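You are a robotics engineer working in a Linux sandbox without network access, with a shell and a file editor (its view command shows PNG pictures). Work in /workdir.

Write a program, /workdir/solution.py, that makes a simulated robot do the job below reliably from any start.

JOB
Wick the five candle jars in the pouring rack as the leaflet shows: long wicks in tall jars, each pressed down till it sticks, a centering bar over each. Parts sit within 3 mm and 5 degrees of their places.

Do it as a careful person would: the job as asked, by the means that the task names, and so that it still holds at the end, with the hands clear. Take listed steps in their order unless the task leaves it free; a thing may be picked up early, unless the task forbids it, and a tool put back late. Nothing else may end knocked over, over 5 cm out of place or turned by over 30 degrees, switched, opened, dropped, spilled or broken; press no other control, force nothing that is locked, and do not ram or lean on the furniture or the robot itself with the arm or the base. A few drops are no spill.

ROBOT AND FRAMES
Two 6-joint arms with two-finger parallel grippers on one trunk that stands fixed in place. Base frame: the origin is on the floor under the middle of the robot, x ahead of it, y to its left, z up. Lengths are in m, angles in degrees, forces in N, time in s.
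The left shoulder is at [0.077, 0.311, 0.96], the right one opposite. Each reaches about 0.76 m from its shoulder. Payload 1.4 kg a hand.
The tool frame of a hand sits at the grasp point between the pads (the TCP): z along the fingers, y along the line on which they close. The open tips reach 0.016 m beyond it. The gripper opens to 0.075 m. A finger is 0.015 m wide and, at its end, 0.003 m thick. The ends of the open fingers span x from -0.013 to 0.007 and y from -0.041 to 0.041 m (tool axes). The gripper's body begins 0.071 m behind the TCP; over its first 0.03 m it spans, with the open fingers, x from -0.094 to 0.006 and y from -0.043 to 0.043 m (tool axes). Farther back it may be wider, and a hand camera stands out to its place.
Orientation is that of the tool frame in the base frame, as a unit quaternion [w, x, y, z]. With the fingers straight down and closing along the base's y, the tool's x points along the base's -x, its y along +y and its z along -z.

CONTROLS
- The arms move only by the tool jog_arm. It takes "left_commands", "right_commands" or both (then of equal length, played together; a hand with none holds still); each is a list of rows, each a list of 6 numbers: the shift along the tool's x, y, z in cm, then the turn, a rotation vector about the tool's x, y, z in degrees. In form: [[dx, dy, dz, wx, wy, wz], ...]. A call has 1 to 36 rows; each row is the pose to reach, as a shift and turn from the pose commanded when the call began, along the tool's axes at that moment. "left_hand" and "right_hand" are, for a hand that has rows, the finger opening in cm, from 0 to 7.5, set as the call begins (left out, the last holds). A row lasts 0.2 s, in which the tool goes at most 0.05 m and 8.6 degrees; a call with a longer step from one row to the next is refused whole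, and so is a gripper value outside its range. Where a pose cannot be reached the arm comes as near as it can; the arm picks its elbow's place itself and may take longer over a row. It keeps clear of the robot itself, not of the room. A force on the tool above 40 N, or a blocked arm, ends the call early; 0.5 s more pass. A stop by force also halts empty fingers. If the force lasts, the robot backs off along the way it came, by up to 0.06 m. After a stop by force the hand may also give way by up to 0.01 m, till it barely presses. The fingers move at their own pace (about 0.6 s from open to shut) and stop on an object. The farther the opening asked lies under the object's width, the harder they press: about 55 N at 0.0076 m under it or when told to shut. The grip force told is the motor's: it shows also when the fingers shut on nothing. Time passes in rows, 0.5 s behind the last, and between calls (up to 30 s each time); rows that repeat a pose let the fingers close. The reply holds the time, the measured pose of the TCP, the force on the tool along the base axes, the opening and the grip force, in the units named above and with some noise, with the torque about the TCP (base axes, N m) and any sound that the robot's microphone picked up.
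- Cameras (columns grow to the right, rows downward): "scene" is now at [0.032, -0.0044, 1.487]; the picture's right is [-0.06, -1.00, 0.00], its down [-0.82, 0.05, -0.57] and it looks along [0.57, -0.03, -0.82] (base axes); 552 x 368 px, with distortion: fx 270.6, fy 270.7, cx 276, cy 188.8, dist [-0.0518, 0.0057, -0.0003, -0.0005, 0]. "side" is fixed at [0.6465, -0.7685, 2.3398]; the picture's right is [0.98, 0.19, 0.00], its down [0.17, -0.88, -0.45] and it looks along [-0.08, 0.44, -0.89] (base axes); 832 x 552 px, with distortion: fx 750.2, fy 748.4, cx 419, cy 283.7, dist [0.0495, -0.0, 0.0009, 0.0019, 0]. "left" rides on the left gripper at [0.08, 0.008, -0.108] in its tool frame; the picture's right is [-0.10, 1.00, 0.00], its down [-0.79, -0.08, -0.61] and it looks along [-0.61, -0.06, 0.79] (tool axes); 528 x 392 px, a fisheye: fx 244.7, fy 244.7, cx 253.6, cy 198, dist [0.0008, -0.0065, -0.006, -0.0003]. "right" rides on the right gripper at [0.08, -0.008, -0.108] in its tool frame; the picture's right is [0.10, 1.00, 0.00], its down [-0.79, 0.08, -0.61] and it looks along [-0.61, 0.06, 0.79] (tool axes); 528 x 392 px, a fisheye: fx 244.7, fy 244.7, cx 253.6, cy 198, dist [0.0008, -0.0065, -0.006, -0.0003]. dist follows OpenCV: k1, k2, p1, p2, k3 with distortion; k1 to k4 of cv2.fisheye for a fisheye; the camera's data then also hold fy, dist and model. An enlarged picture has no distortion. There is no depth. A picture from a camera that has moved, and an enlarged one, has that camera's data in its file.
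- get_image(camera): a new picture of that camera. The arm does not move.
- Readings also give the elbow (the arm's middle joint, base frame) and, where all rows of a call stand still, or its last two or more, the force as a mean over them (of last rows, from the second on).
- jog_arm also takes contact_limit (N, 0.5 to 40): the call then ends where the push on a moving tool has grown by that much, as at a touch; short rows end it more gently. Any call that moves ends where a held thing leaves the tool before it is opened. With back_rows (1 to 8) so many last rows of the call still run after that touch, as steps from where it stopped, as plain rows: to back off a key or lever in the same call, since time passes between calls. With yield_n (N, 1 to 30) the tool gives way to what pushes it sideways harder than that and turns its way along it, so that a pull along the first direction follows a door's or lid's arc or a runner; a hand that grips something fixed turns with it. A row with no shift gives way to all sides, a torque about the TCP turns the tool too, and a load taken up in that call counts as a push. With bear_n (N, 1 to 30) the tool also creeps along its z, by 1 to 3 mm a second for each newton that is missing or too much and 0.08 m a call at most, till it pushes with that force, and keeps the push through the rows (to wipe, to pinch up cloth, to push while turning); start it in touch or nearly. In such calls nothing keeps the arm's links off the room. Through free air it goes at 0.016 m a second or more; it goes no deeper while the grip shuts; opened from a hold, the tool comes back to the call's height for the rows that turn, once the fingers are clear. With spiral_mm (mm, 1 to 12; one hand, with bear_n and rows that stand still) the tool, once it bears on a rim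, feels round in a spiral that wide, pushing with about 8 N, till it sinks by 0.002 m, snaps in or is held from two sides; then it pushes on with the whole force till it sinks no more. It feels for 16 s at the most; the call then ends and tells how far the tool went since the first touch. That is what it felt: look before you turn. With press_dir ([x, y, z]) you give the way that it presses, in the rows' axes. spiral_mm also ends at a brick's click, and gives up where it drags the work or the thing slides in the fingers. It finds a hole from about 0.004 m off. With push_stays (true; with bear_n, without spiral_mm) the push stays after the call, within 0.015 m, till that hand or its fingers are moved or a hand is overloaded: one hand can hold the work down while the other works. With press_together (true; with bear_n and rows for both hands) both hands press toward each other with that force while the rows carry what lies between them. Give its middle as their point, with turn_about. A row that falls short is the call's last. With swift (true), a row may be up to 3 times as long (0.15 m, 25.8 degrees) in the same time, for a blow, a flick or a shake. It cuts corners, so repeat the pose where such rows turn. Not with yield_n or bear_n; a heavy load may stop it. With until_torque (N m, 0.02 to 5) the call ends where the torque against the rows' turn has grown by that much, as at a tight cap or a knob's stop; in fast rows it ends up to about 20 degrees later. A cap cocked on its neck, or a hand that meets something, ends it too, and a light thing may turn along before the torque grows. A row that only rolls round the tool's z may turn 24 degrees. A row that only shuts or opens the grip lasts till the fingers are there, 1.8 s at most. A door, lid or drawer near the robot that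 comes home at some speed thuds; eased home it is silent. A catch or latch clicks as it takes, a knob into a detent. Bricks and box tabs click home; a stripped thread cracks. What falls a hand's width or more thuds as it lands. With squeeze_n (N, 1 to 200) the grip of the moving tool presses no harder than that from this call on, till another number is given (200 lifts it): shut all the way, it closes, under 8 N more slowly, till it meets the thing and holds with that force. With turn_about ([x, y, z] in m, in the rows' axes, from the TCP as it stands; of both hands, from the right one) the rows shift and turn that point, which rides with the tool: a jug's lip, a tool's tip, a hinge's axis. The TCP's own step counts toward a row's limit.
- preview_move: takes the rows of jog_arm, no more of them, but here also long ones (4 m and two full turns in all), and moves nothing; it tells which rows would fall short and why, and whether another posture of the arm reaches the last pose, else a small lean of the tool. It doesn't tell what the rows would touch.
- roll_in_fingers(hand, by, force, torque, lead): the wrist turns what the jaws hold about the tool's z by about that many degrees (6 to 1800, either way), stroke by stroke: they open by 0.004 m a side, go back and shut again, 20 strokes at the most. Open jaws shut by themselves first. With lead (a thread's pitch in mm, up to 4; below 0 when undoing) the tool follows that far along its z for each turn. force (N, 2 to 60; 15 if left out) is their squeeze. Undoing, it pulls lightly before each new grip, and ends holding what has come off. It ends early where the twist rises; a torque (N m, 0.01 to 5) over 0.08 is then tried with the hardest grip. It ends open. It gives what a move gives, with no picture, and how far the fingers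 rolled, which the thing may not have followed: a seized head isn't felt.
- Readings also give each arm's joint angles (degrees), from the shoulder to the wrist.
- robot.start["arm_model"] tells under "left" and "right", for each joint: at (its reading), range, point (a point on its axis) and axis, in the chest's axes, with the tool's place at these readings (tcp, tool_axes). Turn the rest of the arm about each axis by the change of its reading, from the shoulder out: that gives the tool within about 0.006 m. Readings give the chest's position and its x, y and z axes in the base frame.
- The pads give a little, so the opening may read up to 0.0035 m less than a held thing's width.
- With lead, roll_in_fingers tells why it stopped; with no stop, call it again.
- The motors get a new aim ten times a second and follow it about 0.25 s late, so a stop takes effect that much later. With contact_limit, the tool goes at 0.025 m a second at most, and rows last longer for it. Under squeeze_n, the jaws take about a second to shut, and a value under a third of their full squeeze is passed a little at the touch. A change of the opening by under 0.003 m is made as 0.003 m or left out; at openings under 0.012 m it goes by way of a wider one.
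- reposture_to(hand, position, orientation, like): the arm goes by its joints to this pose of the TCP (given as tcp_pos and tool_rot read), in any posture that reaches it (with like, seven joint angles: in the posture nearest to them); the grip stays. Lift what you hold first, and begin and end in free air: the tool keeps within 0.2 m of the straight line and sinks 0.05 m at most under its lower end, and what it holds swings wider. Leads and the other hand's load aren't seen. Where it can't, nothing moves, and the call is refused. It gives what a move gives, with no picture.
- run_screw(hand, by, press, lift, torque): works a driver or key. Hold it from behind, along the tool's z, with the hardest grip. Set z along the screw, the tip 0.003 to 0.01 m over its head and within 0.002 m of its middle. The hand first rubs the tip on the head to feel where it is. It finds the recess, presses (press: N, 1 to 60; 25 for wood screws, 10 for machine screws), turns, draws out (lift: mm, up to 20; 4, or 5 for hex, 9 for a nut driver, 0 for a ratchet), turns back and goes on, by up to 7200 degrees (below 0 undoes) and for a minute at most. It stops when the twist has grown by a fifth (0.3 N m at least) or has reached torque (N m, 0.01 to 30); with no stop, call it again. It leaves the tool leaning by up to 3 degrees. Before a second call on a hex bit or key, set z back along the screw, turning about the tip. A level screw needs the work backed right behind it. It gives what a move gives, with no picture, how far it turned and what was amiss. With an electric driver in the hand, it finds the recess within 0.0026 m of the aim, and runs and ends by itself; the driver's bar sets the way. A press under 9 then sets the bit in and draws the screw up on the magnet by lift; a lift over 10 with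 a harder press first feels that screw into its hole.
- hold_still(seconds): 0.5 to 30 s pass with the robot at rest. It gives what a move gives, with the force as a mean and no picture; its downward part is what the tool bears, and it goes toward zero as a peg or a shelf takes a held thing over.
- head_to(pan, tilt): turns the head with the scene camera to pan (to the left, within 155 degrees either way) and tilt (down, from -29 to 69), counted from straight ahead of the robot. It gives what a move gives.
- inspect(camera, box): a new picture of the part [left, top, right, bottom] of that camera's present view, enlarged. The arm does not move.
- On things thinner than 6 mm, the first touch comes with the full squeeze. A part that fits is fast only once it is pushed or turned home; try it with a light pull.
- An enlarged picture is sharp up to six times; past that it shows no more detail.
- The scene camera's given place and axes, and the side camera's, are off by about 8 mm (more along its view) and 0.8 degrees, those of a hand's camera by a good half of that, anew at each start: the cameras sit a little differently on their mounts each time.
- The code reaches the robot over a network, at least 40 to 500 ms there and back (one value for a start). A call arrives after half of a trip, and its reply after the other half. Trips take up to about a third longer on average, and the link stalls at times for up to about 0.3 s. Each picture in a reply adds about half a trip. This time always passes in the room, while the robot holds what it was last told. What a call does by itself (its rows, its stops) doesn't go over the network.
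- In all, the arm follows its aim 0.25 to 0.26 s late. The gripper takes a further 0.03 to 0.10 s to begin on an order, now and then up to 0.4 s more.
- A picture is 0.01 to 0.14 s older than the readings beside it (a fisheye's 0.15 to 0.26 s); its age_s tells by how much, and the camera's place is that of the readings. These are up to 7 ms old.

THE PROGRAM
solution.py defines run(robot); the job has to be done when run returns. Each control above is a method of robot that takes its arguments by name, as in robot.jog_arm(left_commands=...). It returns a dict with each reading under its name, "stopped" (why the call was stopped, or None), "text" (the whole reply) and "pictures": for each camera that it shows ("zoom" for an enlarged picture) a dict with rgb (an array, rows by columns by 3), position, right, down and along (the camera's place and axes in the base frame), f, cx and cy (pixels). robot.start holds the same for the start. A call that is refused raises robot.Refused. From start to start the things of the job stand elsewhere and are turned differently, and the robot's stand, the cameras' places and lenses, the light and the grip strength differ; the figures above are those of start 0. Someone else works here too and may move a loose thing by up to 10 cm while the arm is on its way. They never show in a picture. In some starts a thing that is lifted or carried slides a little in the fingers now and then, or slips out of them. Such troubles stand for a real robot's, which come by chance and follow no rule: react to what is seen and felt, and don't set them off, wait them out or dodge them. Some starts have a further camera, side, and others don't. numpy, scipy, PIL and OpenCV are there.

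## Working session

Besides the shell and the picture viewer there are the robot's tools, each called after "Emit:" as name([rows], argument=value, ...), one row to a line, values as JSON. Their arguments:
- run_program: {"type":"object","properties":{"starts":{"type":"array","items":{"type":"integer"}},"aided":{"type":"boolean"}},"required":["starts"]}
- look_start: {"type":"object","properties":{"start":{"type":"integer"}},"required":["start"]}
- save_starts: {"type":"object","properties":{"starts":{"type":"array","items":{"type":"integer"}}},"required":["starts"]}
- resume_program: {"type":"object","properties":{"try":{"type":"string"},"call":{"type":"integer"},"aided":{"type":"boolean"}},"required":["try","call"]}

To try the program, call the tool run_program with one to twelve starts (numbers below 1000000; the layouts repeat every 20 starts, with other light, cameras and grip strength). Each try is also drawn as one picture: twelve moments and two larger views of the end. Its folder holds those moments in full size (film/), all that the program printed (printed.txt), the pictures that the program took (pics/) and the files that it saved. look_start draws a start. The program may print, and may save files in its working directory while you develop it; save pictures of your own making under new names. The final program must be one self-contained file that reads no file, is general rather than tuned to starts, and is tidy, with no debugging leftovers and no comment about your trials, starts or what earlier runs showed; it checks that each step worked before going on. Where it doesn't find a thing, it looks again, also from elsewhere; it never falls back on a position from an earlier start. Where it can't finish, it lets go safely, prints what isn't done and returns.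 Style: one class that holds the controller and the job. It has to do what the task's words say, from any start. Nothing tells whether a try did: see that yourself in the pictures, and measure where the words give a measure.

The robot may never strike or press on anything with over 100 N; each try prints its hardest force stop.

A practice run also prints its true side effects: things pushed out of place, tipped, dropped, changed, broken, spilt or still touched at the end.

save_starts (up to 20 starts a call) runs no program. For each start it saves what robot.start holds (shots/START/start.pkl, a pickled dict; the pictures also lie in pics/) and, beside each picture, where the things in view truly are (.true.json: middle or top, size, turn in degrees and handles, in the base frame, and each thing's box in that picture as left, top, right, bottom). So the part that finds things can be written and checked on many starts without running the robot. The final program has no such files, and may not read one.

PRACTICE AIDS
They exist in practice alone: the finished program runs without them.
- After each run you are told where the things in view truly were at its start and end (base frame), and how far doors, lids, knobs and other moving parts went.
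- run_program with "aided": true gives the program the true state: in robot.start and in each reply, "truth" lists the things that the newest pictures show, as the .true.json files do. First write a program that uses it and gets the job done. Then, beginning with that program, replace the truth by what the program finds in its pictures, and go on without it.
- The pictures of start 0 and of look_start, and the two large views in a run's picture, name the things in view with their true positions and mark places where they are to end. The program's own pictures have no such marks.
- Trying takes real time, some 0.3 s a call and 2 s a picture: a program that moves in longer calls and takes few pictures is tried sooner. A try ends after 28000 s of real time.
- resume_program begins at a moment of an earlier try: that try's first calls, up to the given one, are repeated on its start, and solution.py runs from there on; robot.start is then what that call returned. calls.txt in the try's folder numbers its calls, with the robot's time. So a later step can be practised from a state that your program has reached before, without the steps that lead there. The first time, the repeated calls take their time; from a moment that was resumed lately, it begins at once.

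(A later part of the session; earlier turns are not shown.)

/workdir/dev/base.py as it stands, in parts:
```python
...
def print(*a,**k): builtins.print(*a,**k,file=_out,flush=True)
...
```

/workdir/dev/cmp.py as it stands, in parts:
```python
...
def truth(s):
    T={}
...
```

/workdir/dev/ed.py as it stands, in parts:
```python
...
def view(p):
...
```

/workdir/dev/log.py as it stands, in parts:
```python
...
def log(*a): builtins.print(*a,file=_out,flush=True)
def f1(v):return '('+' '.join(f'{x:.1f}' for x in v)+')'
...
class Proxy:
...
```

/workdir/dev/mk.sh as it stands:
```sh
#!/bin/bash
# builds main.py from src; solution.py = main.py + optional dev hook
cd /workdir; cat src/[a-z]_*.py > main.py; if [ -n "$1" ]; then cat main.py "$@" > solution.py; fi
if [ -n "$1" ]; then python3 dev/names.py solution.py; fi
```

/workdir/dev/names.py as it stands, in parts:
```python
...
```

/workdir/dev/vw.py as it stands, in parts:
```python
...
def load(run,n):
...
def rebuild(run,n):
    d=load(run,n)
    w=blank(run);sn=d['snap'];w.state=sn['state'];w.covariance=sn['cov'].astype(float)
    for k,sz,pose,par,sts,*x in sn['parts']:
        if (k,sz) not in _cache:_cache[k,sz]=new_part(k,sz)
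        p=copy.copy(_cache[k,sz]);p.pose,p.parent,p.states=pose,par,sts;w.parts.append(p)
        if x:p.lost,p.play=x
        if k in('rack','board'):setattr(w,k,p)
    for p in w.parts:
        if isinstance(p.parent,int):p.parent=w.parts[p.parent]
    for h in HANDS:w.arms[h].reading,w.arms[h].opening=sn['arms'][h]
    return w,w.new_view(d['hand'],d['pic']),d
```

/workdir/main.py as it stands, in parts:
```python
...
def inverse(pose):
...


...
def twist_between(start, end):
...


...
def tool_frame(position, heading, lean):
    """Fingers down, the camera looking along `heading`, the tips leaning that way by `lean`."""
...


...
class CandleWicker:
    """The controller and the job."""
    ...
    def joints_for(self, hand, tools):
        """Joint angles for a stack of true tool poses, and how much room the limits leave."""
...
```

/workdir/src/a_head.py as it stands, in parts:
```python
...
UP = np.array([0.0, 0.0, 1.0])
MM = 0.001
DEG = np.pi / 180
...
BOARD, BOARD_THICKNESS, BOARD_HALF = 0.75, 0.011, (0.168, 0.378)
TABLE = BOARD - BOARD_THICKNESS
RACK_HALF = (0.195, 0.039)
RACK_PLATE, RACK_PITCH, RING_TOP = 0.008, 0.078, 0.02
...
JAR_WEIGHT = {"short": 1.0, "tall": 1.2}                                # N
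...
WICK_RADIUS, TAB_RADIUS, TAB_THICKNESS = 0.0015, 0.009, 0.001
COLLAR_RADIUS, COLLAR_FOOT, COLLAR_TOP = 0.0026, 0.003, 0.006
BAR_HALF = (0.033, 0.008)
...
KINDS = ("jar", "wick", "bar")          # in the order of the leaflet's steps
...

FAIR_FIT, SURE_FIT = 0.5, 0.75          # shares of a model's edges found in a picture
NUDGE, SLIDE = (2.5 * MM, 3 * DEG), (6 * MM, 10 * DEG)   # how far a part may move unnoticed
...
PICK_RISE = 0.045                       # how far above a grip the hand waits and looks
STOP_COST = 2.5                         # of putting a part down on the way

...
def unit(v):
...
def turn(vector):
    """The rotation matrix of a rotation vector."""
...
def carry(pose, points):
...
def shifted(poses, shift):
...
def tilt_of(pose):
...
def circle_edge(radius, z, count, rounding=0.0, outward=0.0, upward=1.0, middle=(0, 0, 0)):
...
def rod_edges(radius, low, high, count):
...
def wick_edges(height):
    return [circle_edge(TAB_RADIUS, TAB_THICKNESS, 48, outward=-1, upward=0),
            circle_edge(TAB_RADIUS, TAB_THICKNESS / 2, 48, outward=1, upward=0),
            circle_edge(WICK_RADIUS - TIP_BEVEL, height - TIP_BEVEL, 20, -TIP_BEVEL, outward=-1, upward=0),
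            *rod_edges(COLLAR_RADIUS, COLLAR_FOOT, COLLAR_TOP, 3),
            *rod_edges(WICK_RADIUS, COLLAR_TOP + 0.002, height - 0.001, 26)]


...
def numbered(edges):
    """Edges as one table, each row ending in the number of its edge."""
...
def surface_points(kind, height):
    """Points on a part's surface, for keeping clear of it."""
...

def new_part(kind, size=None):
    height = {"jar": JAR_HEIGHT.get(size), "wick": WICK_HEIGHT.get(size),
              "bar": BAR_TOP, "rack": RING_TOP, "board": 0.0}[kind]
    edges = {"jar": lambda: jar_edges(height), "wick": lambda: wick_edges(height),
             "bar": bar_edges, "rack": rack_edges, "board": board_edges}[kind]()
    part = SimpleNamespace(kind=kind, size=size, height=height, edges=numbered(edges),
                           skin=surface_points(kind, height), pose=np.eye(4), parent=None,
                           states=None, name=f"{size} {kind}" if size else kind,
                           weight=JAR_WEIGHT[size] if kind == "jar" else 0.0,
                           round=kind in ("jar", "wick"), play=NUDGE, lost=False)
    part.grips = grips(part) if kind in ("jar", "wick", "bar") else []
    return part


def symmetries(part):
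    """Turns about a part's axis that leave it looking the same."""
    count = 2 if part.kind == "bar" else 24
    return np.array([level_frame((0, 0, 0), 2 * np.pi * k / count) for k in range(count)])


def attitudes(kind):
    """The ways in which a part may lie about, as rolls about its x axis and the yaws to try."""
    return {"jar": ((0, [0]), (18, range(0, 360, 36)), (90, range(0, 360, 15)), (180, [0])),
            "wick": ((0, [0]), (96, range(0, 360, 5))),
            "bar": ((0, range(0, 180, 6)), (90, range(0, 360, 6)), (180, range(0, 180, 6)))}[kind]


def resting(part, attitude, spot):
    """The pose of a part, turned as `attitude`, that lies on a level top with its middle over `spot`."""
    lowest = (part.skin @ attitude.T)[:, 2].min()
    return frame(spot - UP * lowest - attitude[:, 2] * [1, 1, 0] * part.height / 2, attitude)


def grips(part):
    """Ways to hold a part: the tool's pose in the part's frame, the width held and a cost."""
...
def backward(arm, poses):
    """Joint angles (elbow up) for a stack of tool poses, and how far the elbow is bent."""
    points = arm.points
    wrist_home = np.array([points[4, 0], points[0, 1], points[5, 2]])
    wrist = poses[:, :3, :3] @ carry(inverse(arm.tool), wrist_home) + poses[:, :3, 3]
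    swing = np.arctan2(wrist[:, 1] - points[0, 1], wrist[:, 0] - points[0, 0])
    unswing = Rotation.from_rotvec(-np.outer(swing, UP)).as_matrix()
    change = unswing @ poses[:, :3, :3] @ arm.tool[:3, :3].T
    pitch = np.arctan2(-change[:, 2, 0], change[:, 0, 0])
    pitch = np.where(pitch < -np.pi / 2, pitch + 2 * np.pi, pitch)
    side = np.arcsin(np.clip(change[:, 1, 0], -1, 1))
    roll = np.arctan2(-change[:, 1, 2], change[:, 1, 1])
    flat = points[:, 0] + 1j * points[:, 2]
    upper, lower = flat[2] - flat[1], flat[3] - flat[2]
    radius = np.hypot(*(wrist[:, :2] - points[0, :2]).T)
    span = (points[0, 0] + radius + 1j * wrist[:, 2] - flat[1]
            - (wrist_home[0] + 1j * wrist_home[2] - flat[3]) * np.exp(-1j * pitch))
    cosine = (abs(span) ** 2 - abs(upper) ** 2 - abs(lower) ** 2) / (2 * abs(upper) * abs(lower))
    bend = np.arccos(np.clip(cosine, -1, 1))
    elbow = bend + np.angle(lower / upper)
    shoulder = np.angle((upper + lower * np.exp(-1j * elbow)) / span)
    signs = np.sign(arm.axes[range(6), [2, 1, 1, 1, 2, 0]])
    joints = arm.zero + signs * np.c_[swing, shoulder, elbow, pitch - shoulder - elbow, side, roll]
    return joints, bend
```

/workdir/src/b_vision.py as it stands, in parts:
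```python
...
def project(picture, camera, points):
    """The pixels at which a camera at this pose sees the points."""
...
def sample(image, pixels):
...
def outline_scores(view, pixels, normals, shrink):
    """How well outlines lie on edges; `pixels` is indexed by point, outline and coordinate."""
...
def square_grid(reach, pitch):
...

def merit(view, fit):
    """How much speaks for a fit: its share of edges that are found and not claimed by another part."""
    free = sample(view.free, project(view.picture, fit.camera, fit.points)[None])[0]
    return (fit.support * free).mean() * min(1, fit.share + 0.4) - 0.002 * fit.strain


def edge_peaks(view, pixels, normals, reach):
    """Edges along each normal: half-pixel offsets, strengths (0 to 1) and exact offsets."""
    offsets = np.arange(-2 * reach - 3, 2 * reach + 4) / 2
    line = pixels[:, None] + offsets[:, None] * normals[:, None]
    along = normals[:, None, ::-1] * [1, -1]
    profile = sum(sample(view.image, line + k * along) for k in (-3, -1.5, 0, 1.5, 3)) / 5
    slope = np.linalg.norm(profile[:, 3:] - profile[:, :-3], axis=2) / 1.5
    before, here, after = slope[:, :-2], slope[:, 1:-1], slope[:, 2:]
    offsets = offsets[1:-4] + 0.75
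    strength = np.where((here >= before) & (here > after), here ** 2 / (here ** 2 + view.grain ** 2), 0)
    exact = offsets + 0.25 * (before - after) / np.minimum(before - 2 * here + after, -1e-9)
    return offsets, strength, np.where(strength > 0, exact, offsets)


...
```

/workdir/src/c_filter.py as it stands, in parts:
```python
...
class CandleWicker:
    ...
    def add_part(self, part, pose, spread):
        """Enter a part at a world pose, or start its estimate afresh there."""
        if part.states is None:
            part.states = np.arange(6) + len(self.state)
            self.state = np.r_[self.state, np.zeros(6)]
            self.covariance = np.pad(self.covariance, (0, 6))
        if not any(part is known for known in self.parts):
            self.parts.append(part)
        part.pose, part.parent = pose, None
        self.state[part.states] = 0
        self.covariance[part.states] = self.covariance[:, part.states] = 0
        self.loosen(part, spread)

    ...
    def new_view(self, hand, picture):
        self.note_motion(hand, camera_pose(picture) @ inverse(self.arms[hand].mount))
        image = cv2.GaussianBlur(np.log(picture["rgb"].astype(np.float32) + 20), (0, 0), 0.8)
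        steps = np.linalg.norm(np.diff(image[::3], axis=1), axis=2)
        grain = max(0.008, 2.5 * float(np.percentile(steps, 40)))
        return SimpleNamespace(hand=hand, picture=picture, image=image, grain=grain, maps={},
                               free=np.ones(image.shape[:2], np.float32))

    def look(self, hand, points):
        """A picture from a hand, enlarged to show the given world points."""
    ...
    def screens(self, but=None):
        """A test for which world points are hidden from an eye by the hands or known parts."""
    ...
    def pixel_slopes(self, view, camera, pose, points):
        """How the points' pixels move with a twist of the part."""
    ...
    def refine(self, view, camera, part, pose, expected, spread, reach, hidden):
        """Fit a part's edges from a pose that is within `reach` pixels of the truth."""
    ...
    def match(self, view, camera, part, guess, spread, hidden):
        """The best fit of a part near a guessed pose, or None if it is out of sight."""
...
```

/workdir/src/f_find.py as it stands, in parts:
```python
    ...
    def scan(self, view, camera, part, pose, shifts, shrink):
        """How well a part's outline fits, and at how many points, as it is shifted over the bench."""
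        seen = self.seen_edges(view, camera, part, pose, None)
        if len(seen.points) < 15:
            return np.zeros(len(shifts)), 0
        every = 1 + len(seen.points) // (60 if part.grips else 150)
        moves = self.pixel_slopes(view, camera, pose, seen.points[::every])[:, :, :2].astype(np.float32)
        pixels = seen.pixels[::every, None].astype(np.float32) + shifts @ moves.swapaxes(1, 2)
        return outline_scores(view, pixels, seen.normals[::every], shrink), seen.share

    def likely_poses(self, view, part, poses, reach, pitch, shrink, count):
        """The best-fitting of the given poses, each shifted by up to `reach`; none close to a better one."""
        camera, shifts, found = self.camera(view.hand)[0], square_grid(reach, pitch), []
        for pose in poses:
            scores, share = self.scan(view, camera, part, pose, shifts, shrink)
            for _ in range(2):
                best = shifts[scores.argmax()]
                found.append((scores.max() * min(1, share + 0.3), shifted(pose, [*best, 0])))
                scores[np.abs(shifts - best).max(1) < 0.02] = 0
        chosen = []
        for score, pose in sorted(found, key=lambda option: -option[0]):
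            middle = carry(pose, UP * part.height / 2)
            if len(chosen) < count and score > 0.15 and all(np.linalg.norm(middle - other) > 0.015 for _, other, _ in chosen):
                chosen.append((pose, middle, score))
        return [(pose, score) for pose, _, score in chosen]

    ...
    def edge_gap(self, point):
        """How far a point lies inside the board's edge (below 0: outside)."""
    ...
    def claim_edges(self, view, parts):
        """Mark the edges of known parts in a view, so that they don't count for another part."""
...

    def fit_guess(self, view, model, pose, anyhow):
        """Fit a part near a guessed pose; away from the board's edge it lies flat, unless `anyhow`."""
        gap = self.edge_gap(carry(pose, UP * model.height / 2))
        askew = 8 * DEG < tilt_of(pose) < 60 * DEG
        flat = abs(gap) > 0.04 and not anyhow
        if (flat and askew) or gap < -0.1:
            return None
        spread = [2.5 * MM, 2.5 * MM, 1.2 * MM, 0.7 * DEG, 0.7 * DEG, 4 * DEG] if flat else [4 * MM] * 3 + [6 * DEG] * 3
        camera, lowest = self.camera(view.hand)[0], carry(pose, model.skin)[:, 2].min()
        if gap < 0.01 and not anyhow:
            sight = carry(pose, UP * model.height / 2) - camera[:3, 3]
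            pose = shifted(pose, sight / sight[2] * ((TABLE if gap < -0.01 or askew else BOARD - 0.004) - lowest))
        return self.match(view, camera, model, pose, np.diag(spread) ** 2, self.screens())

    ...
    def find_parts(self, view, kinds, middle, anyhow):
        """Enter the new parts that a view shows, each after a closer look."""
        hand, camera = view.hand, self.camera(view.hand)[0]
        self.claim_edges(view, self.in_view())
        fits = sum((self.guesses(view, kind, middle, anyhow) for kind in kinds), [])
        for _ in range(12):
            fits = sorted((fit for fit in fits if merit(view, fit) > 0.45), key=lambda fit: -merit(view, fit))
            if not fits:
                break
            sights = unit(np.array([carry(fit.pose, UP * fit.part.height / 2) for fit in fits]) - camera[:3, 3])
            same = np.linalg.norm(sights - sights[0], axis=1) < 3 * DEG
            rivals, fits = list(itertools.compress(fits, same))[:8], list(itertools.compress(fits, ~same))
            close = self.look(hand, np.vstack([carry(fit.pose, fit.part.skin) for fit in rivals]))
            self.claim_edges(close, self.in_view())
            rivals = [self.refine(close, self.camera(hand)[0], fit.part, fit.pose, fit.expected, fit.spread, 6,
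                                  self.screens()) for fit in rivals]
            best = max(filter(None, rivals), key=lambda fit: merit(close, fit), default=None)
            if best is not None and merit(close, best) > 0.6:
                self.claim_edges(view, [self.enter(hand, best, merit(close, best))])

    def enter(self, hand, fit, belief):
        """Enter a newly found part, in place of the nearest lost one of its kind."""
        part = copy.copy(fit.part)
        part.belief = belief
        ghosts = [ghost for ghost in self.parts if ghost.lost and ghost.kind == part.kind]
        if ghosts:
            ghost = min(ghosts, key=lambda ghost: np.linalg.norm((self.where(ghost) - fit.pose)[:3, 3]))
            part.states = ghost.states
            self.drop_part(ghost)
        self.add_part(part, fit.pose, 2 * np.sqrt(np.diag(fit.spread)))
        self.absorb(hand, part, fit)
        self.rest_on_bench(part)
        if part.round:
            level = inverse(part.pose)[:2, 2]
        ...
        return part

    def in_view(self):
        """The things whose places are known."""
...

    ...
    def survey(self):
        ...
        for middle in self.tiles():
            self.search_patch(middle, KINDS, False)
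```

```bash
cd /workdir && export OMP_NUM_THREADS=1; cp -r src /tmp/src_v1; python3 - <<'EOF'
def sub(p,a,b):
    p='src/'+p;s=open(p).read();assert s.count(a)==1,(p,a,s.count(a));open(p,'w').write(s.replace(a,b))
def between(p,a,b,new):
    p='src/'+p;s=open(p).read();i=s.index(a);j=s.index(b,i) if b else len(s);open(p,'w').write(s[:i]+new+s[j:])
sub('a_head.py','''FAIR_FIT, SURE_FIT =''','''# The range of each thing's colour, as the logarithm of red over blue.
WARMTH = {"rack": (-0.25, 0.18), "board": (0.22, 0.75), "tall jar": (-1.1, -0.18), "short jar": (0.09, 0.42),
          "wick": (-0.25, 0.24), "bar": (0.58, 1.4)}
FAIR_FIT, SURE_FIT =''')
sub('a_head.py','''STOP_COST = 2.5 ''','''LEAST_BEND = 18 * DEG                   # of an elbow
STOP_COST = 2.5 ''')
sub('a_head.py','''            *rod_edges(WICK_RADIUS, COLLAR_TOP + 0.002, height - 0.001, 26)]''','''            *rod_edges(WICK_RADIUS, COLLAR_TOP + 0.002, height - 0.001, round(height / 0.003))]''')
sub('a_head.py','''def new_part(kind, size=None):''','''def colour_points(kind, height):
    """Points at which a part shows its own colour from any side."""
    if kind == "jar":
        return np.vstack([circle_edge(0.016, z, 4)[:, :3] for z in np.linspace(0.008, height - 0.005, 3)])
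    if kind == "wick":
        return circle_edge(0.006, TAB_THICKNESS, 8)[:, :3]
    (length, width), z = {"bar": (BAR_HALF, 0.009), "rack": (RACK_HALF, RACK_PLATE), "board": (BOARD_HALF, 0)}[kind]
    return np.array([(x * length, y * width, z) for x in np.linspace(-0.85, 0.85, 6) for y in (-0.5, 0.5)])


def new_part(kind, size=None):''')
between('a_head.py','''    part = SimpleNamespace(kind=kind, size=size, height=height''','''def symmetries''','''    name = f"{size} {kind}" if size else kind
    part = SimpleNamespace(kind=kind, size=size, name=name, height=height, edges=numbered(edges),
                           skin=surface_points(kind, height), swatch=colour_points(kind, height),
                           warmth=WARMTH.get(name) or WARMTH[kind], round=kind in ("jar", "wick"),
                           weight=JAR_WEIGHT[size] if kind == "jar" else 0.0)
    part.grips = grips(part) if kind in KINDS else []
    return part


''')
between('a_head.py','''def attitudes(kind):''','''def resting''','''def attitudes(kind, fallen):
    """The ways in which a part may stand, or lie if `fallen`: rolls about its x axis and yaws to try."""
    standing, lying = {
        "jar": ([(0, [0]), (18, range(0, 360, 36))], [(90, range(0, 360, 15)), (180, [0])]),
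        "wick": ([(0, [0])], [(96, range(0, 360, 4))]),
        "bar": ([(0, range(0, 180, 6)), (180, range(0, 180, 6))], [(90, range(0, 360, 6))])}[kind]
    return standing + lying * fallen


''')
sub('a_head.py','''    elbow = bend + np.angle(lower / upper)''','''    elbow = np.maximum(bend, LEAST_BEND) + np.angle(lower / upper)''')
between('b_vision.py','''def merit(view, fit):''','''def edge_peaks''','''def off_colour(view, part, pixels):
    """How far the colours at some pixels lie outside a part's range."""
    warmth = sample(view.warmth, pixels)
    return np.maximum(np.maximum(part.warmth[0] - warmth, warmth - part.warmth[1]), 0)


def colour_error(view, fit):
    pixels = project(view.picture, fit.camera, carry(fit.pose, fit.part.swatch))
    return np.median(off_colour(view, fit.part, pixels[None]))


def own_edges(view, fit):
    """For each edge point of a fit, how well it is found on an edge that no other part has claimed."""
    return fit.support * sample(view.free, project(view.picture, fit.camera, fit.points)[None])[0]


def merit(view, fit):
    """How sure it is that a fit shows a part."""
    return own_edges(view, fit).mean() * min(1, fit.share + 0.4) - 0.002 * fit.strain - 3 * colour_error(view, fit)


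def evidence(view, fit):
    """How much of a picture a fit explains; of rival fits, the right one explains most."""
    return (own_edges(view, fit) - 0.38).sum() - 0.3 * fit.strain


''')
sub('c_filter.py','''        if part.states is None:
''','''        if not hasattr(part, "states"):
''')
sub('c_filter.py','''        part.pose, part.parent = pose, None
''','''        part.pose, part.parent, part.play, part.lost = pose, None, NUDGE, False
''')
sub('c_filter.py','''                               free=np.ones(image.shape[:2], np.float32))''','''                               warmth=image[..., 0] - image[..., 2], free=np.ones(image.shape[:2], np.float32))''')
between('f_find.py','''        every = 1 + len(seen.points) // (60''','''    def likely_poses''','''        every, count = 1 + len(seen.points) // (60 if part.grips else 150), len(part.swatch)
        points = np.vstack([carry(pose, part.swatch), seen.points[::every]])
        moves = self.pixel_slopes(view, camera, pose, points)[:, :, :2].astype(np.float32)
        pixels = project(view.picture, camera, points)[:, None].astype(np.float32) + shifts @ moves.swapaxes(1, 2)
        colour = 0.3 + 0.7 * (off_colour(view, part, pixels[:count]) == 0).mean(0)
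        return colour * outline_scores(view, pixels[count:], seen.normals[::every], shrink), seen.share

''')
between('f_find.py','''    def fit_guess(''','''    def enter(''','''    def fit_guess(self, view, model, pose, propped):
        """Fit a part near a guessed pose. Unless `propped`, it lies flat or on the board's edge."""
        camera, middle = self.camera(view.hand)[0], carry(pose, UP * model.height / 2)
        gap, sight = self.edge_gap(middle), unit(middle - camera[:3, 3])
        askew, flat = 8 * DEG < tilt_of(pose) < 60 * DEG, abs(gap) > 0.04 and not propped
        if (flat and askew) or gap < -0.12:
            return None
        foot = TABLE if gap < -0.01 or (askew and gap < 0.04) else BOARD - 0.004 * (gap < 0.01)
        pose = shifted(pose, sight / sight[2] * (foot + 0.012 * propped - carry(pose, model.skin)[:, 2].min()))
        spread = np.diag([2.5 * MM, 2.5 * MM, 1.2 * MM, 0.7 * DEG, 0.7 * DEG, 4 * DEG] if flat else
                         [4 * MM] * 3 + [6 * DEG] * 3) ** 2
        spread[:3, :3] += propped * np.outer(sight, sight) * 0.02 ** 2
        return self.match(view, camera, model, pose, spread, self.screens())

    def guesses(self, view, model, middle, effort):
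        """Fits of a model in a view of the bench round `middle`.

        From an effort of 1 on it may have fallen over, from 2 on it may lie on other things.
        """
        fits = []
        for roll, yaws in attitudes(model.kind, effort > 0):
            poses = [resting(model, turn(UP * yaw * DEG) @ turn([roll * DEG, 0, 0]), middle + [*shift, 0])
                     for yaw in yaws for shift in square_grid(0.11, 0.11)]
            shrink = {"jar": 3, "bar": 2, "wick": 2 if roll else 1}[model.kind]
            fits += [self.fit_guess(view, model, pose, effort > 1)
                     for pose, _ in self.likely_poses(view, model, poses, 0.055, (1 + shrink) * 0.6 * MM, shrink,
                                                      4 if roll else 7)]
        return list(filter(None, fits))

    def find_parts(self, view, kinds, middle, effort):
        """Enter the new parts that a view shows, each after a closer look."""
        hand, camera = view.hand, self.camera(view.hand)[0]
        self.claim_edges(view, self.known())
        fits = [fit for kind in kinds for model in self.models[kind] for fit in self.guesses(view, model, middle, effort)]
        for _ in range(12):
            fits = sorted((fit for fit in fits if merit(view, fit) > 0.4), key=lambda fit: -merit(view, fit))
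            if not fits:
                break
            sights = unit(np.array([carry(fit.pose, fit.part.swatch).mean(0) for fit in fits]) - camera[:3, 3])
            same = np.linalg.norm(sights - sights[0], axis=1) < 3 * DEG
            rivals, fits = list(itertools.compress(fits, same))[:6], list(itertools.compress(fits, ~same))
            close = self.look(hand, np.vstack([carry(fit.pose, model.skin) for fit in rivals
                                               for model in self.models[fit.part.kind]]))
            self.claim_edges(close, self.known())
            rivals = [self.refine(close, self.camera(hand)[0], model, fit.pose, fit.expected, fit.spread, 7, self.screens())
                      for fit in rivals for model in (self.models["wick"] if fit.part.kind == "wick" else [fit.part])]
            rivals = [fit for fit in rivals if fit is not None and merit(close, fit) > 0.5]
            best = max(rivals, key=lambda fit: evidence(close, fit), default=None)
            if best is not None and merit(close, best) > 0.55:
                self.claim_edges(view, [self.enter(hand, best, merit(close, best))])

''')
import re
for f in('f_find.py',):
    s=open('src/'+f).read().replace('in_view()','known()').replace('def in_view(','def known(').replace('anyhow','effort').replace('KINDS, False','KINDS, 0');open('src/'+f,'w').write(s)
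sub('f_find.py','score > 0.15','score > 0.12')
EOF
bash dev/mk.sh dev/log.py dev/h4.py
cat > dev/t13.py <<'EOF'
# stage-1 recall on saved tile views
from vw import *
import glob,cmp
effort=int(sys.argv[1])
for run in sys.argv[2:]:
    T=cmp.truth(int(run.split('start')[1]));seen={i:[] for i,t in enumerate(T) if 'rack' not in t['name']};false=[];t0=time.time()
    for f in sorted(glob.glob(f'runs/{run}/views/*.pkl')):
        n=int(f[-8:-4])
        if n<20 or load(run,n)['note'] is None:continue
        w,v,d=rebuild(run,n);w.parts=[w.rack,w.board];w.claim_edges(v,w.parts)
        best={}
        for k in KINDS:
            for mdl in w.models[k]:
                for fit in w.guesses(v,mdl,d['note'],effort):
                    c=carry(fit.pose,UP*mdl.height/2);i=min(seen,key=lambda i:np.linalg.norm(c-T[i]['centre']));t=T[i];q=merit(v,fit)
                    if k in t['name'] and np.linalg.norm(c-t['centre'])<.025:best[i]=max(best.get(i,0),q)
                    elif q>.4:false.append(f"{n}:{mdl.name}/t{tilt_of(fit.pose)/DEG:.0f}/{q:.2f}/d{np.linalg.norm(c-t['centre'])*1000:.0f}")
        for i in best:seen[i].append(best[i])
    print('==',run,f'{time.time()-t0:.0f}s')
    print(' | '.join(f"{T[i]['name'][0]}{T[i]['name'].split()[-1][0]}{'T%d'%T[i]['tilt'] if T[i]['tilt'] else ''} "+' '.join(f'{q*100:.0f}' for q in seen[i]) for i in sorted(seen,key=lambda i:T[i]['name'][::-1])))
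    print('false',' '.join(false))
EOF
sed -i 's/p.pose,p.parent,p.states=pose,par,sts;/p.pose,p.parent,p.states=pose,par,sts;p.lost=False;p.play=NUDGE;/' dev/vw.py
(python3 dev/t13.py 0 012_start{0,4,7} > /tmp/a.txt &  python3 dev/t13.py 0 012_start{16,17} > /tmp/b.txt; wait); cat /tmp/a.txt /tmp/b.txt
```

```text
no attr press_wick 1700
== 012_start0 73s
lw 82 69 | lw 82 | sw 75 | sw 75 | sw 78 77 | cb 68 | cb 67 79 | cb 75 75 | cb 64 | cb 70 | tjT17 66 | tjT23 58 62 | sj 70 59 | sj 73 76 67 76 | sj 81
false 20:short jar/t1/0.40/d31 20:short wick/t1/0.41/d168 20:short wick/t0/0.45/d130 20:bar/t16/0.45/d25 30:short jar/t45/0.65/d58 30:bar/t1/0.45/d34 40:short wick/t1/0.42/d127 40:short wick/t1/0.40/d156 40:short wick/t2/0.56/d186 40:short wick/t2/0.47/d169 40:tall wick/t2/0.43/d150 40:tall wick/t2/0.59/d186 40:tall wick/t2/0.47/d157 40:bar/t2/0.48/d26 54:short wick/t1/0.59/d242 54:short wick/t1/0.56/d203 54:tall wick/t1/0.58/d241 54:tall wick/t2/0.61/d202 54:tall wick/t10/0.60/d289 64:short jar/t1/0.47/d310 64:short jar/t2/0.45/d284 64:short jar/t14/0.47/d277 64:short wick/t7/0.65/d215 64:short wick/t2/0.42/d234 64:short wick/t1/0.46/d306 64:short wick/t0/0.46/d337 64:short wick/t7/0.50/d216 64:short wick/t22/0.65/d267 64:tall wick/t6/0.68/d215 64:tall wick/t1/0.50/d339 64:tall wick/t4/0.58/d217 64:tall wick/t8/0.64/d256 77:short wick/t0/0.49/d121 77:short wick/t1/0.41/d22 84:short wick/t1/0.44/d93 84:short wick/t1/0.46/d163 84:tall wick/t0/0.44/d95 84:tall wick/t0/0.43/d246 84:tall wick/t1/0.42/d163 84:tall wick/t0/0.45/d163 84:bar/t1/0.47/d261 90:short wick/t1/0.52/d67 90:tall wick/t0/0.47/d65 90:tall wick/t6/0.42/d31
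== 012_start4 75s
lw 77 76 | lw 76 | sw 43 | sw 70 | sw 74 73 | cb 69 67 | cb 74 65 74 78 | cb 79 79 | cb 75 76 | cbT15 49 58 | tjT26 55 | tj 72 | sjT17 84 | sj 78 82 | sj 55
false 20:short wick/t1/0.61/d154 20:short wick/t1/0.61/d80 20:short wick/t1/0.60/d154 20:short wick/t1/0.59/d160 20:tall wick/t1/0.63/d155 20:tall wick/t2/0.56/d77 20:tall wick/t1/0.64/d93 20:tall wick/t1/0.60/d154 33:short jar/t10/0.44/d62 33:short jar/t6/0.46/d41 33:short jar/t4/0.46/d33 33:short jar/t43/0.71/d55 33:short jar/t18/0.42/d34 33:tall wick/t13/0.41/d98 33:tall wick/t9/0.41/d75 33:bar/t1/0.47/d32 41:short wick/t9/0.52/d152 41:short wick/t2/0.44/d182 41:short wick/t1/0.58/d232 41:short wick/t7/0.45/d62 41:short wick/t1/0.54/d216 41:tall wick/t1/0.43/d213 41:tall wick/t1/0.44/d172 41:tall wick/t2/0.59/d233 41:tall wick/t9/0.56/d126 41:tall wick/t17/0.64/d180 41:tall wick/t13/0.43/d63 41:bar/t0/0.40/d35 41:bar/t0/0.48/d27 55:short wick/t0/0.47/d272 55:short wick/t1/0.57/d286 55:short wick/t1/0.46/d261 55:tall wick/t1/0.54/d286 55:tall wick/t2/0.43/d273 55:tall wick/t23/0.60/d190 62:short wick/t1/0.56/d266 62:short wick/t0/0.45/d303 62:short wick/t1/0.46/d291 62:tall wick/t0/0.43/d304 62:tall wick/t1/0.44/d291 62:tall wick/t5/0.59/d192 68:short jar/t1/0.48/d28 68:short jar/t1/0.45/d28 68:short wick/t2/0.42/d107 68:short wick/t7/0.42/d112 68:bar/t0/0.41/d167 68:bar/t0/0.42/d148 72:tall wick/t1/0.41/d98 72:tall wick/t1/0.44/d86 80:short wick/t6/0.43/d26 80:short wick/t3/0.42/d23 80:tall wick/t3/0.43/d31 80:tall wick/t2/0.46/d29
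== 012_start7 72s
lw 80 73 | lw 75 | sw 72 | sw 75 | sw 77 76 | cb 74 78 | cb 66 64 | cb 64 65 | cb 62 69 | cbT180 69 | tjT19 69 67 | tj 51 55 | sj 75 | sj 79 81 76 77 | sj 73
false 20:short jar/t1/0.40/d28 20:short wick/t0/0.50/d98 20:short wick/t0/0.46/d148 20:short wick/t1/0.41/d141 20:tall wick/t2/0.41/d154 20:tall wick/t1/0.44/d98 30:short wick/t1/0.41/d132 30:short wick/t1/0.50/d126 30:short wick/t10/0.45/d85 30:short wick/t8/0.42/d113 30:short wick/t10/0.42/d79 30:tall wick/t1/0.48/d146 30:tall wick/t9/0.44/d92 30:tall wick/t9/0.45/d87 30:tall wick/t19/0.40/d84 30:tall wick/t8/0.44/d113 39:short jar/t23/0.41/d28 39:tall jar/t34/0.52/d148 39:short wick/t1/0.43/d203 39:short wick/t11/0.53/d172 39:short wick/t1/0.52/d256 39:short wick/t0/0.41/d280 39:tall wick/t1/0.45/d213 39:tall wick/t5/0.67/d171 39:tall wick/t1/0.56/d259 39:tall wick/t0/0.43/d281 39:tall wick/t0/0.42/d269 39:bar/t0/0.50/d27 49:short wick/t2/0.55/d239 49:short wick/t1/0.51/d284 49:short wick/t6/0.72/d304 49:short wick/t4/0.55/d208 49:short wick/t6/0.49/d261 49:tall wick/t7/0.71/d234 49:tall wick/t2/0.55/d243 49:tall wick/t7/0.72/d306 49:tall wick/t3/0.56/d210 49:tall wick/t6/0.54/d262 49:tall wick/t2/0.59/d299 64:short jar/t1/0.50/d330 64:short jar/t0/0.45/d293 64:short jar/t1/0.41/d320 64:short wick/t11/0.67/d233 64:short wick/t1/0.47/d251 64:short wick/t0/0.47/d313 64:short wick/t1/0.49/d351 64:short wick/t10/0.61/d212 64:short wick/t8/0.50/d258 64:tall wick/t6/0.71/d234 64:tall wick/t1/0.52/d261 64:tall wick/t1/0.48/d351 64:tall wick/t2/0.46/d199 64:tall wick/t1/0.49/d311 64:tall wick/t1/0.43/d199 64:tall wick/t9/0.52/d258 76:short wick/t1/0.43/d134 76:short wick/t10/0.44/d38 76:short wick/t2/0.41/d46 76:tall wick/t7/0.41/d40 82:short wick/t0/0.44/d135 82:short wick/t0/0.48/d103 82:tall wick/t0/0.43/d135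 82:tall wick/t1/0.45/d110 82:bar/t0/0.52/d181 82:bar/t0/0.46/d188 82:bar/t0/0.41/d186 86:short wick/t1/0.48/d27 86:short wick/t1/0.50/d97 86:tall wick/t0/0.51/d100 86:bar/t1/0.42/d26
== 012_start16 55s
lw 69 72 | lw 72 | sw 74 | sw 76 | sw 65 77 | cb 72 71 | cb 74 | cb 73 | cb 69 74 73 74 | cb 70 75 | tj 51 | tj 50 50 | sjT22 81 | sj 69 72 | sj 65
false 20:short wick/t2/0.48/d112 20:short wick/t2/0.49/d145 20:short wick/t2/0.55/d170 20:tall wick/t2/0.51/d117 20:tall wick/t2/0.43/d111 20:tall wick/t2/0.52/d166 33:short jar/t10/0.45/d71 33:short jar/t32/0.41/d108 33:short wick/t8/0.45/d78 33:short wick/t14/0.47/d86 33:tall wick/t0/0.49/d175 33:tall wick/t8/0.46/d83 33:tall wick/t9/0.50/d82 33:bar/t2/0.56/d28 33:bar/t0/0.41/d55 42:short jar/t2/0.46/d114 42:tall jar/t33/0.57/d105 42:tall jar/t33/0.52/d105 42:short wick/t2/0.47/d110 42:short wick/t0/0.43/d137 42:short wick/t3/0.41/d78 42:short wick/t1/0.47/d158 42:short wick/t2/0.41/d138 42:tall wick/t2/0.42/d182 42:tall wick/t3/0.41/d81 42:tall wick/t2/0.44/d142 42:tall wick/t0/0.53/d173 42:tall wick/t11/0.55/d85 42:bar/t1/0.44/d32 54:short jar/t1/0.41/d123 54:short jar/t5/0.57/d56 54:short wick/t1/0.51/d167 54:short wick/t1/0.57/d76 54:short wick/t2/0.64/d116 54:short wick/t1/0.43/d99 54:short wick/t1/0.58/d177 54:short wick/t2/0.65/d100 54:tall wick/t1/0.52/d168 54:tall wick/t2/0.55/d123 54:tall wick/t2/0.55/d77 54:tall wick/t1/0.45/d98 54:tall wick/t2/0.58/d180 54:tall wick/t2/0.66/d104 54:tall wick/t5/0.43/d65 54:bar/t1/0.42/d45 69:short jar/t1/0.52/d144 69:short wick/t12/0.66/d113 69:short wick/t0/0.41/d181 69:short wick/t0/0.48/d122 69:short wick/t0/0.63/d97 69:short wick/t2/0.57/d103 69:short wick/t10/0.55/d33 69:tall wick/t1/0.40/d141 69:tall wick/t6/0.72/d122 69:tall wick/t1/0.49/d123 69:tall wick/t1/0.49/d107 69:tall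 wick/t2/0.59/d105 69:tall wick/t10/0.60/d44 79:short wick/t1/0.46/d108 79:short wick/t10/0.43/d144 79:short wick/t2/0.51/d15 79:tall wick/t16/0.47/d141 79:tall wick/t11/0.43/d142 79:tall wick/t0/0.43/d143 86:short wick/t1/0.43/d128 86:short wick/t0/0.52/d178 86:short wick/t1/0.42/d31 86:short wick/t6/0.47/d38 86:short wick/t0/0.52/d142 86:tall wick/t0/0.43/d130 86:tall wick/t1/0.49/d143 86:tall wick/t0/0.47/d181 86:tall wick/t4/0.44/d56 86:bar/t1/0.42/d143
== 012_start17 69s
lw 77 51 | lw 82 | sw 66 | sw 60 | sw 77 55 | cb 79 79 | cb 76 80 | cb 79 | cb 78 78 77 76 | cb 57 | tj 52 | tj 68 53 | sj 71 | sj 76 74 62 73 | sj 64 61
false 20:short jar/t0/0.53/d35 20:short jar/t1/0.42/d37 20:short wick/t8/0.40/d18 20:bar/t1/0.48/d27 33:short wick/t1/0.54/d179 33:short wick/t0/0.56/d146 33:short wick/t0/0.55/d136 33:short wick/t0/0.50/d130 33:tall wick/t1/0.48/d180 33:tall wick/t1/0.45/d189 33:tall wick/t1/0.50/d136 33:tall wick/t1/0.51/d137 39:short jar/t0/0.47/d181 39:short wick/t2/0.49/d169 39:short wick/t2/0.47/d120 39:short wick/t2/0.63/d195 39:short wick/t2/0.57/d176 39:short wick/t9/0.42/d77 39:short wick/t3/0.52/d86 39:tall wick/t2/0.51/d170 39:tall wick/t2/0.47/d151 39:tall wick/t2/0.63/d198 39:tall wick/t2/0.58/d177 39:tall wick/t4/0.53/d89 39:bar/t1/0.52/d26 39:bar/t0/0.44/d27 50:short jar/t1/0.46/d172 50:short jar/t0/0.47/d164 50:short jar/t2/0.44/d192 50:short jar/t1/0.46/d295 50:short wick/t16/0.77/d167 50:short wick/t2/0.58/d200 50:short wick/t1/0.42/d315 50:tall wick/t2/0.64/d166 50:tall wick/t2/0.63/d225 50:tall wick/t7/0.74/d261 50:tall wick/t0/0.41/d317 50:tall wick/t0/0.57/d204 50:tall wick/t6/0.66/d145 62:short jar/t1/0.41/d321 62:short wick/t2/0.46/d301 62:short wick/t1/0.49/d260 62:short wick/t1/0.48/d312 62:tall wick/t1/0.51/d258 62:tall wick/t1/0.42/d312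 72:short wick/t1/0.44/d153 72:short wick/t0/0.45/d42 72:short wick/t7/0.42/d43 72:tall wick/t1/0.42/d153 72:tall wick/t6/0.41/d47 72:bar/t0/0.44/d123 76:short wick/t14/0.50/d24 76:short wick/t11/0.44/d29 76:tall wick/t6/0.45/d35 76:bar/t0/0.41/d80 76:bar/t0/0.44/d82 81:tall jar/t8/0.41/d31 81:short wick/t1/0.44/d147 81:tall wick/t0/0.53/d146
```

```bash
cd /workdir && export OMP_NUM_THREADS=1; cat > dev/h5.py <<'EOF'
def run(robot):
    s=CandleWicker(Proxy(robot));first=True
    for hand,P in(('left',(.21,.30,.785)),('left',(.21,.19,.785)),('left',(.24,.05,.80)),('right',(.24,.05,.80)),('right',(.22,-.27,.76)),('left',(.30,-.1,.82)),('left',(.3,.1,.95))):
        log('==',hand,P)
        for hd in range(-135,181,45):
            for lean in(-40,-20,0,20,40,60):
                T=tool_frame(P,hd*DEG,lean*DEG);J,room=s.joints_for(hand,T[None])
                if room[0]<0:continue
                row=(twist_between(np.eye(4),inverse(s.arms[hand].command)@T)/np.repeat([.01,DEG],3)).tolist()
                r=robot.preview_move(**{hand+'_commands':[row]})
                if first:log({k:v for k,v in r.items() if k!='pictures'});first=False
                log(hd,lean,f'room {room[0]/DEG:.0f}',f1(J[0]/DEG),r['text'].replace('\n',' | ')[:330])
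EOF
bash dev/mk.sh dev/log.py dev/h5.py
```

```text
no attr press_wick 1700
```

Emit:
run_program(starts=[12], aided=true)

```text
start 12: the program ran to its end; ended at 15 s after 191 calls; force stops 0; side effects: none; picture: runs/013_start12/film.png
truly, at the start (base frame, m): pouring rack middle [0.507, -0.017, 0.761], turned 92.0 degrees; short candle jar middle [0.418, 0.426, 0.768], turned 107.0 degrees; centering bar middle [0.47, -0.284, 0.757], turned -100.0 degrees; tall candle jar middle [0.52, 0.441, 0.773], turned -48.0 degrees; centering bar middle [0.382, -0.323, 0.757], turned -109.0 degrees; short candle jar middle [0.21, 0.298, 0.771], turned 18.0 degrees; centering bar middle [0.353, -0.24, 0.757], turned -63.0 degrees; tall candle jar middle [0.323, 0.277, 0.783], turned 101.0 degrees; centering bar middle [0.282, -0.292, 0.756], turned -122.0 degrees; short candle jar middle [0.479, 0.32, 0.775], turned -88.0 degrees; centering bar middle [0.409, 0.111, 0.757], turned -149.0 degrees; short wick middle [0.305, 0.17, 0.787], turned -90.0 degrees; long wick middle [0.305, 0.005, 0.796], turned -90.0 degrees; short wick middle [0.305, 0.115, 0.787], turned -90.0 degrees; long wick middle [0.305, -0.05, 0.796], turned -90.0 degrees; short wick middle [0.305, 0.06, 0.787], turned -90.0 degrees
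truly, at the end (base frame, m): pouring rack middle [0.507, -0.017, 0.761], turned 92.0 degrees; short candle jar middle [0.418, 0.426, 0.768], turned 107.0 degrees; centering bar middle [0.47, -0.284, 0.757], turned -100.0 degrees; tall candle jar middle [0.52, 0.441, 0.773], turned -48.0 degrees; centering bar middle [0.382, -0.323, 0.757], turned -109.0 degrees; short candle jar middle [0.21, 0.298, 0.771], turned 18.0 degrees; centering bar middle [0.353, -0.24, 0.757], turned -63.0 degrees; tall candle jar middle [0.323, 0.277, 0.783], turned 101.0 degrees; centering bar middle [0.282, -0.292, 0.756], turned -122.0 degrees; short candle jar middle [0.479, 0.32, 0.775], turned -88.0 degrees; centering bar middle [0.409, 0.111, 0.757], turned -149.0 degrees; short wick middle [0.305, 0.17, 0.787], turned -90.0 degrees; long wick middle [0.305, 0.005, 0.796], turned -90.0 degrees; short wick middle [0.305, 0.115, 0.787], turned -90.0 degrees; long wick middle [0.305, -0.05, 0.796], turned -90.0 degrees; short wick middle [0.305, 0.06, 0.787], turned -90.0 degrees
```

```bash
cd /workdir && head -c 1500 runs/013_start12/out.txt; echo; echo ------; sed -E 's/^-?[0-9]+ -?[0-9]+ room [0-9]+ \([^)]*\) //' runs/013_start12/out.txt | sed -E 's/-?[0-9]+\.?[0-9]*/N/g' | sort | uniq -c | sort -rn | cut -c1-330 | head -20
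```

```text
== left (0.21, 0.3, 0.785)
{'stopped': None, 'text': "left hand would fall short: row 1 (row 1: the arm would meet the robot's body; short by 0.065 m and 38.0 degrees; no clear posture reaches the last pose from here)", 'left hand would fall short': "row 1 (row 1: the arm would meet the robot's body; short by 0.065 m and 38.0 degrees; no clear posture reaches the last pose from here)", 'truth': [{'name': 'pouring rack', 'centre': [0.507, -0.017, 0.761], 'size': [0.39, 0.078, 0.02], 'yaw': 92.0, 'tilt': 0, 'foot_top_z': [0.75, 0.771]}, {'name': 'short candle jar', 'centre': [0.418, 0.426, 0.768], 'size': [0.05, 0.05, 0.048], 'yaw': 107.0, 'tilt': 14, 'foot_top_z': [0.738, 0.799]}, {'name': 'centering bar', 'centre': [0.47, -0.284, 0.757], 'size': [0.066, 0.016, 0.013], 'yaw': -100.0, 'tilt': 0, 'foot_top_z': [0.75, 0.764]}, {'name': 'tall candle jar', 'centre': [0.52, 0.441, 0.773], 'size': [0.05, 0.05, 0.066], 'yaw': -48.0, 'tilt': 2, 'foot_top_z': [0.739, 0.807]}, {'name': 'centering bar', 'centre': [0.382, -0.323, 0.757], 'size': [0.066, 0.016, 0.013], 'yaw': -109.0, 'tilt': 0, 'foot_top_z': [0.75, 0.763]}, {'name': 'short candle jar', 'centre': [0.21, 0.298, 0.771], 'size': [0.05, 0.05, 0.048], 'yaw': 18.0, 'tilt': 25, 'foot_top_z': [0.736, 0.806]}, {'name': 'centering bar', 'centre': [0.353, -0.24, 0.757], 'size': [0.066, 0.016, 0.013], 'yaw': -63.0, 'tilt': 0, 'foot_top_z': [0.75, 0.763]}, {'name': 'tall candle jar', 'centre': [0.323, 0.277, 0.783], 'size': [0.05, 0.05, 
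------
     83 every row is in reach
     30 left hand would fall short: row N (row N: the arm would meet the robot's body; short by N m and N degrees; no clear posture reaches the last pose from here; it does with the tool turned by [N, N, N] degrees about the base axes)
     18 right hand would fall short: row N (row N: the arm would meet the robot's body; short by N m and N degrees; no clear posture reaches the last pose from here; it does with the tool turned by [N, N, N] degrees about the base axes)
     17 left hand would fall short: row N (row N: the arm would meet the other arm; short by N m and N degrees; no clear posture reaches the last pose from here; it does with the tool turned by [N, N, N] degrees about the base axes)
     16 left hand would fall short: row N (row N: the arm would meet the robot's body; short by N m and N degrees; no clear posture reaches the last pose from here)
     10 left hand would fall short: row N (row N: the arm would meet the other arm; short by N m and N degrees; no clear posture reaches the last pose from here)
      7 right hand would fall short: row N (row N: the arm would meet the robot's body; short by N m and N degrees; no clear posture reaches the last pose from here)
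      5 left hand would fall short: row N (row N: the arm would meet the other arm; short by N m and N degrees; another posture of the arm reaches the last pose)
      5 == left (N, N, N)
      2 right hand would fall short: row N (row N: the arm would meet the other arm; short by N m and N degrees; no clear posture reaches the last pose from here; it does with the tool turned by [N, N, N] degrees about the base axes)
      2 == right (N, N, N)
      1 {'stopped': None, 'text': "left hand would fall short: row N (row N: the arm would meet the robot's body; short by N m and N degrees; no clear posture reaches the last pose from here)", 'left hand would fall short': "row N (row N: the arm would meet the robot's body; short by N m and N degrees; no clear posture reaches t
      1 right hand would fall short: row N (row N: the arm would meet the other arm; short by N m and N degrees; no clear posture reaches the last pose from here)
      1 right hand would fall short: row N (row N: the arm would meet the other arm; short by N m and N degrees; another posture of the arm reaches the last pose)
      1 left hand would fall short: row N (row N: joint N at its end (N is at the shoulder); short by N m and N degrees; no clear posture reaches the last pose from here; it does with the tool turned by [N, N, N] degrees about the base axes)
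```

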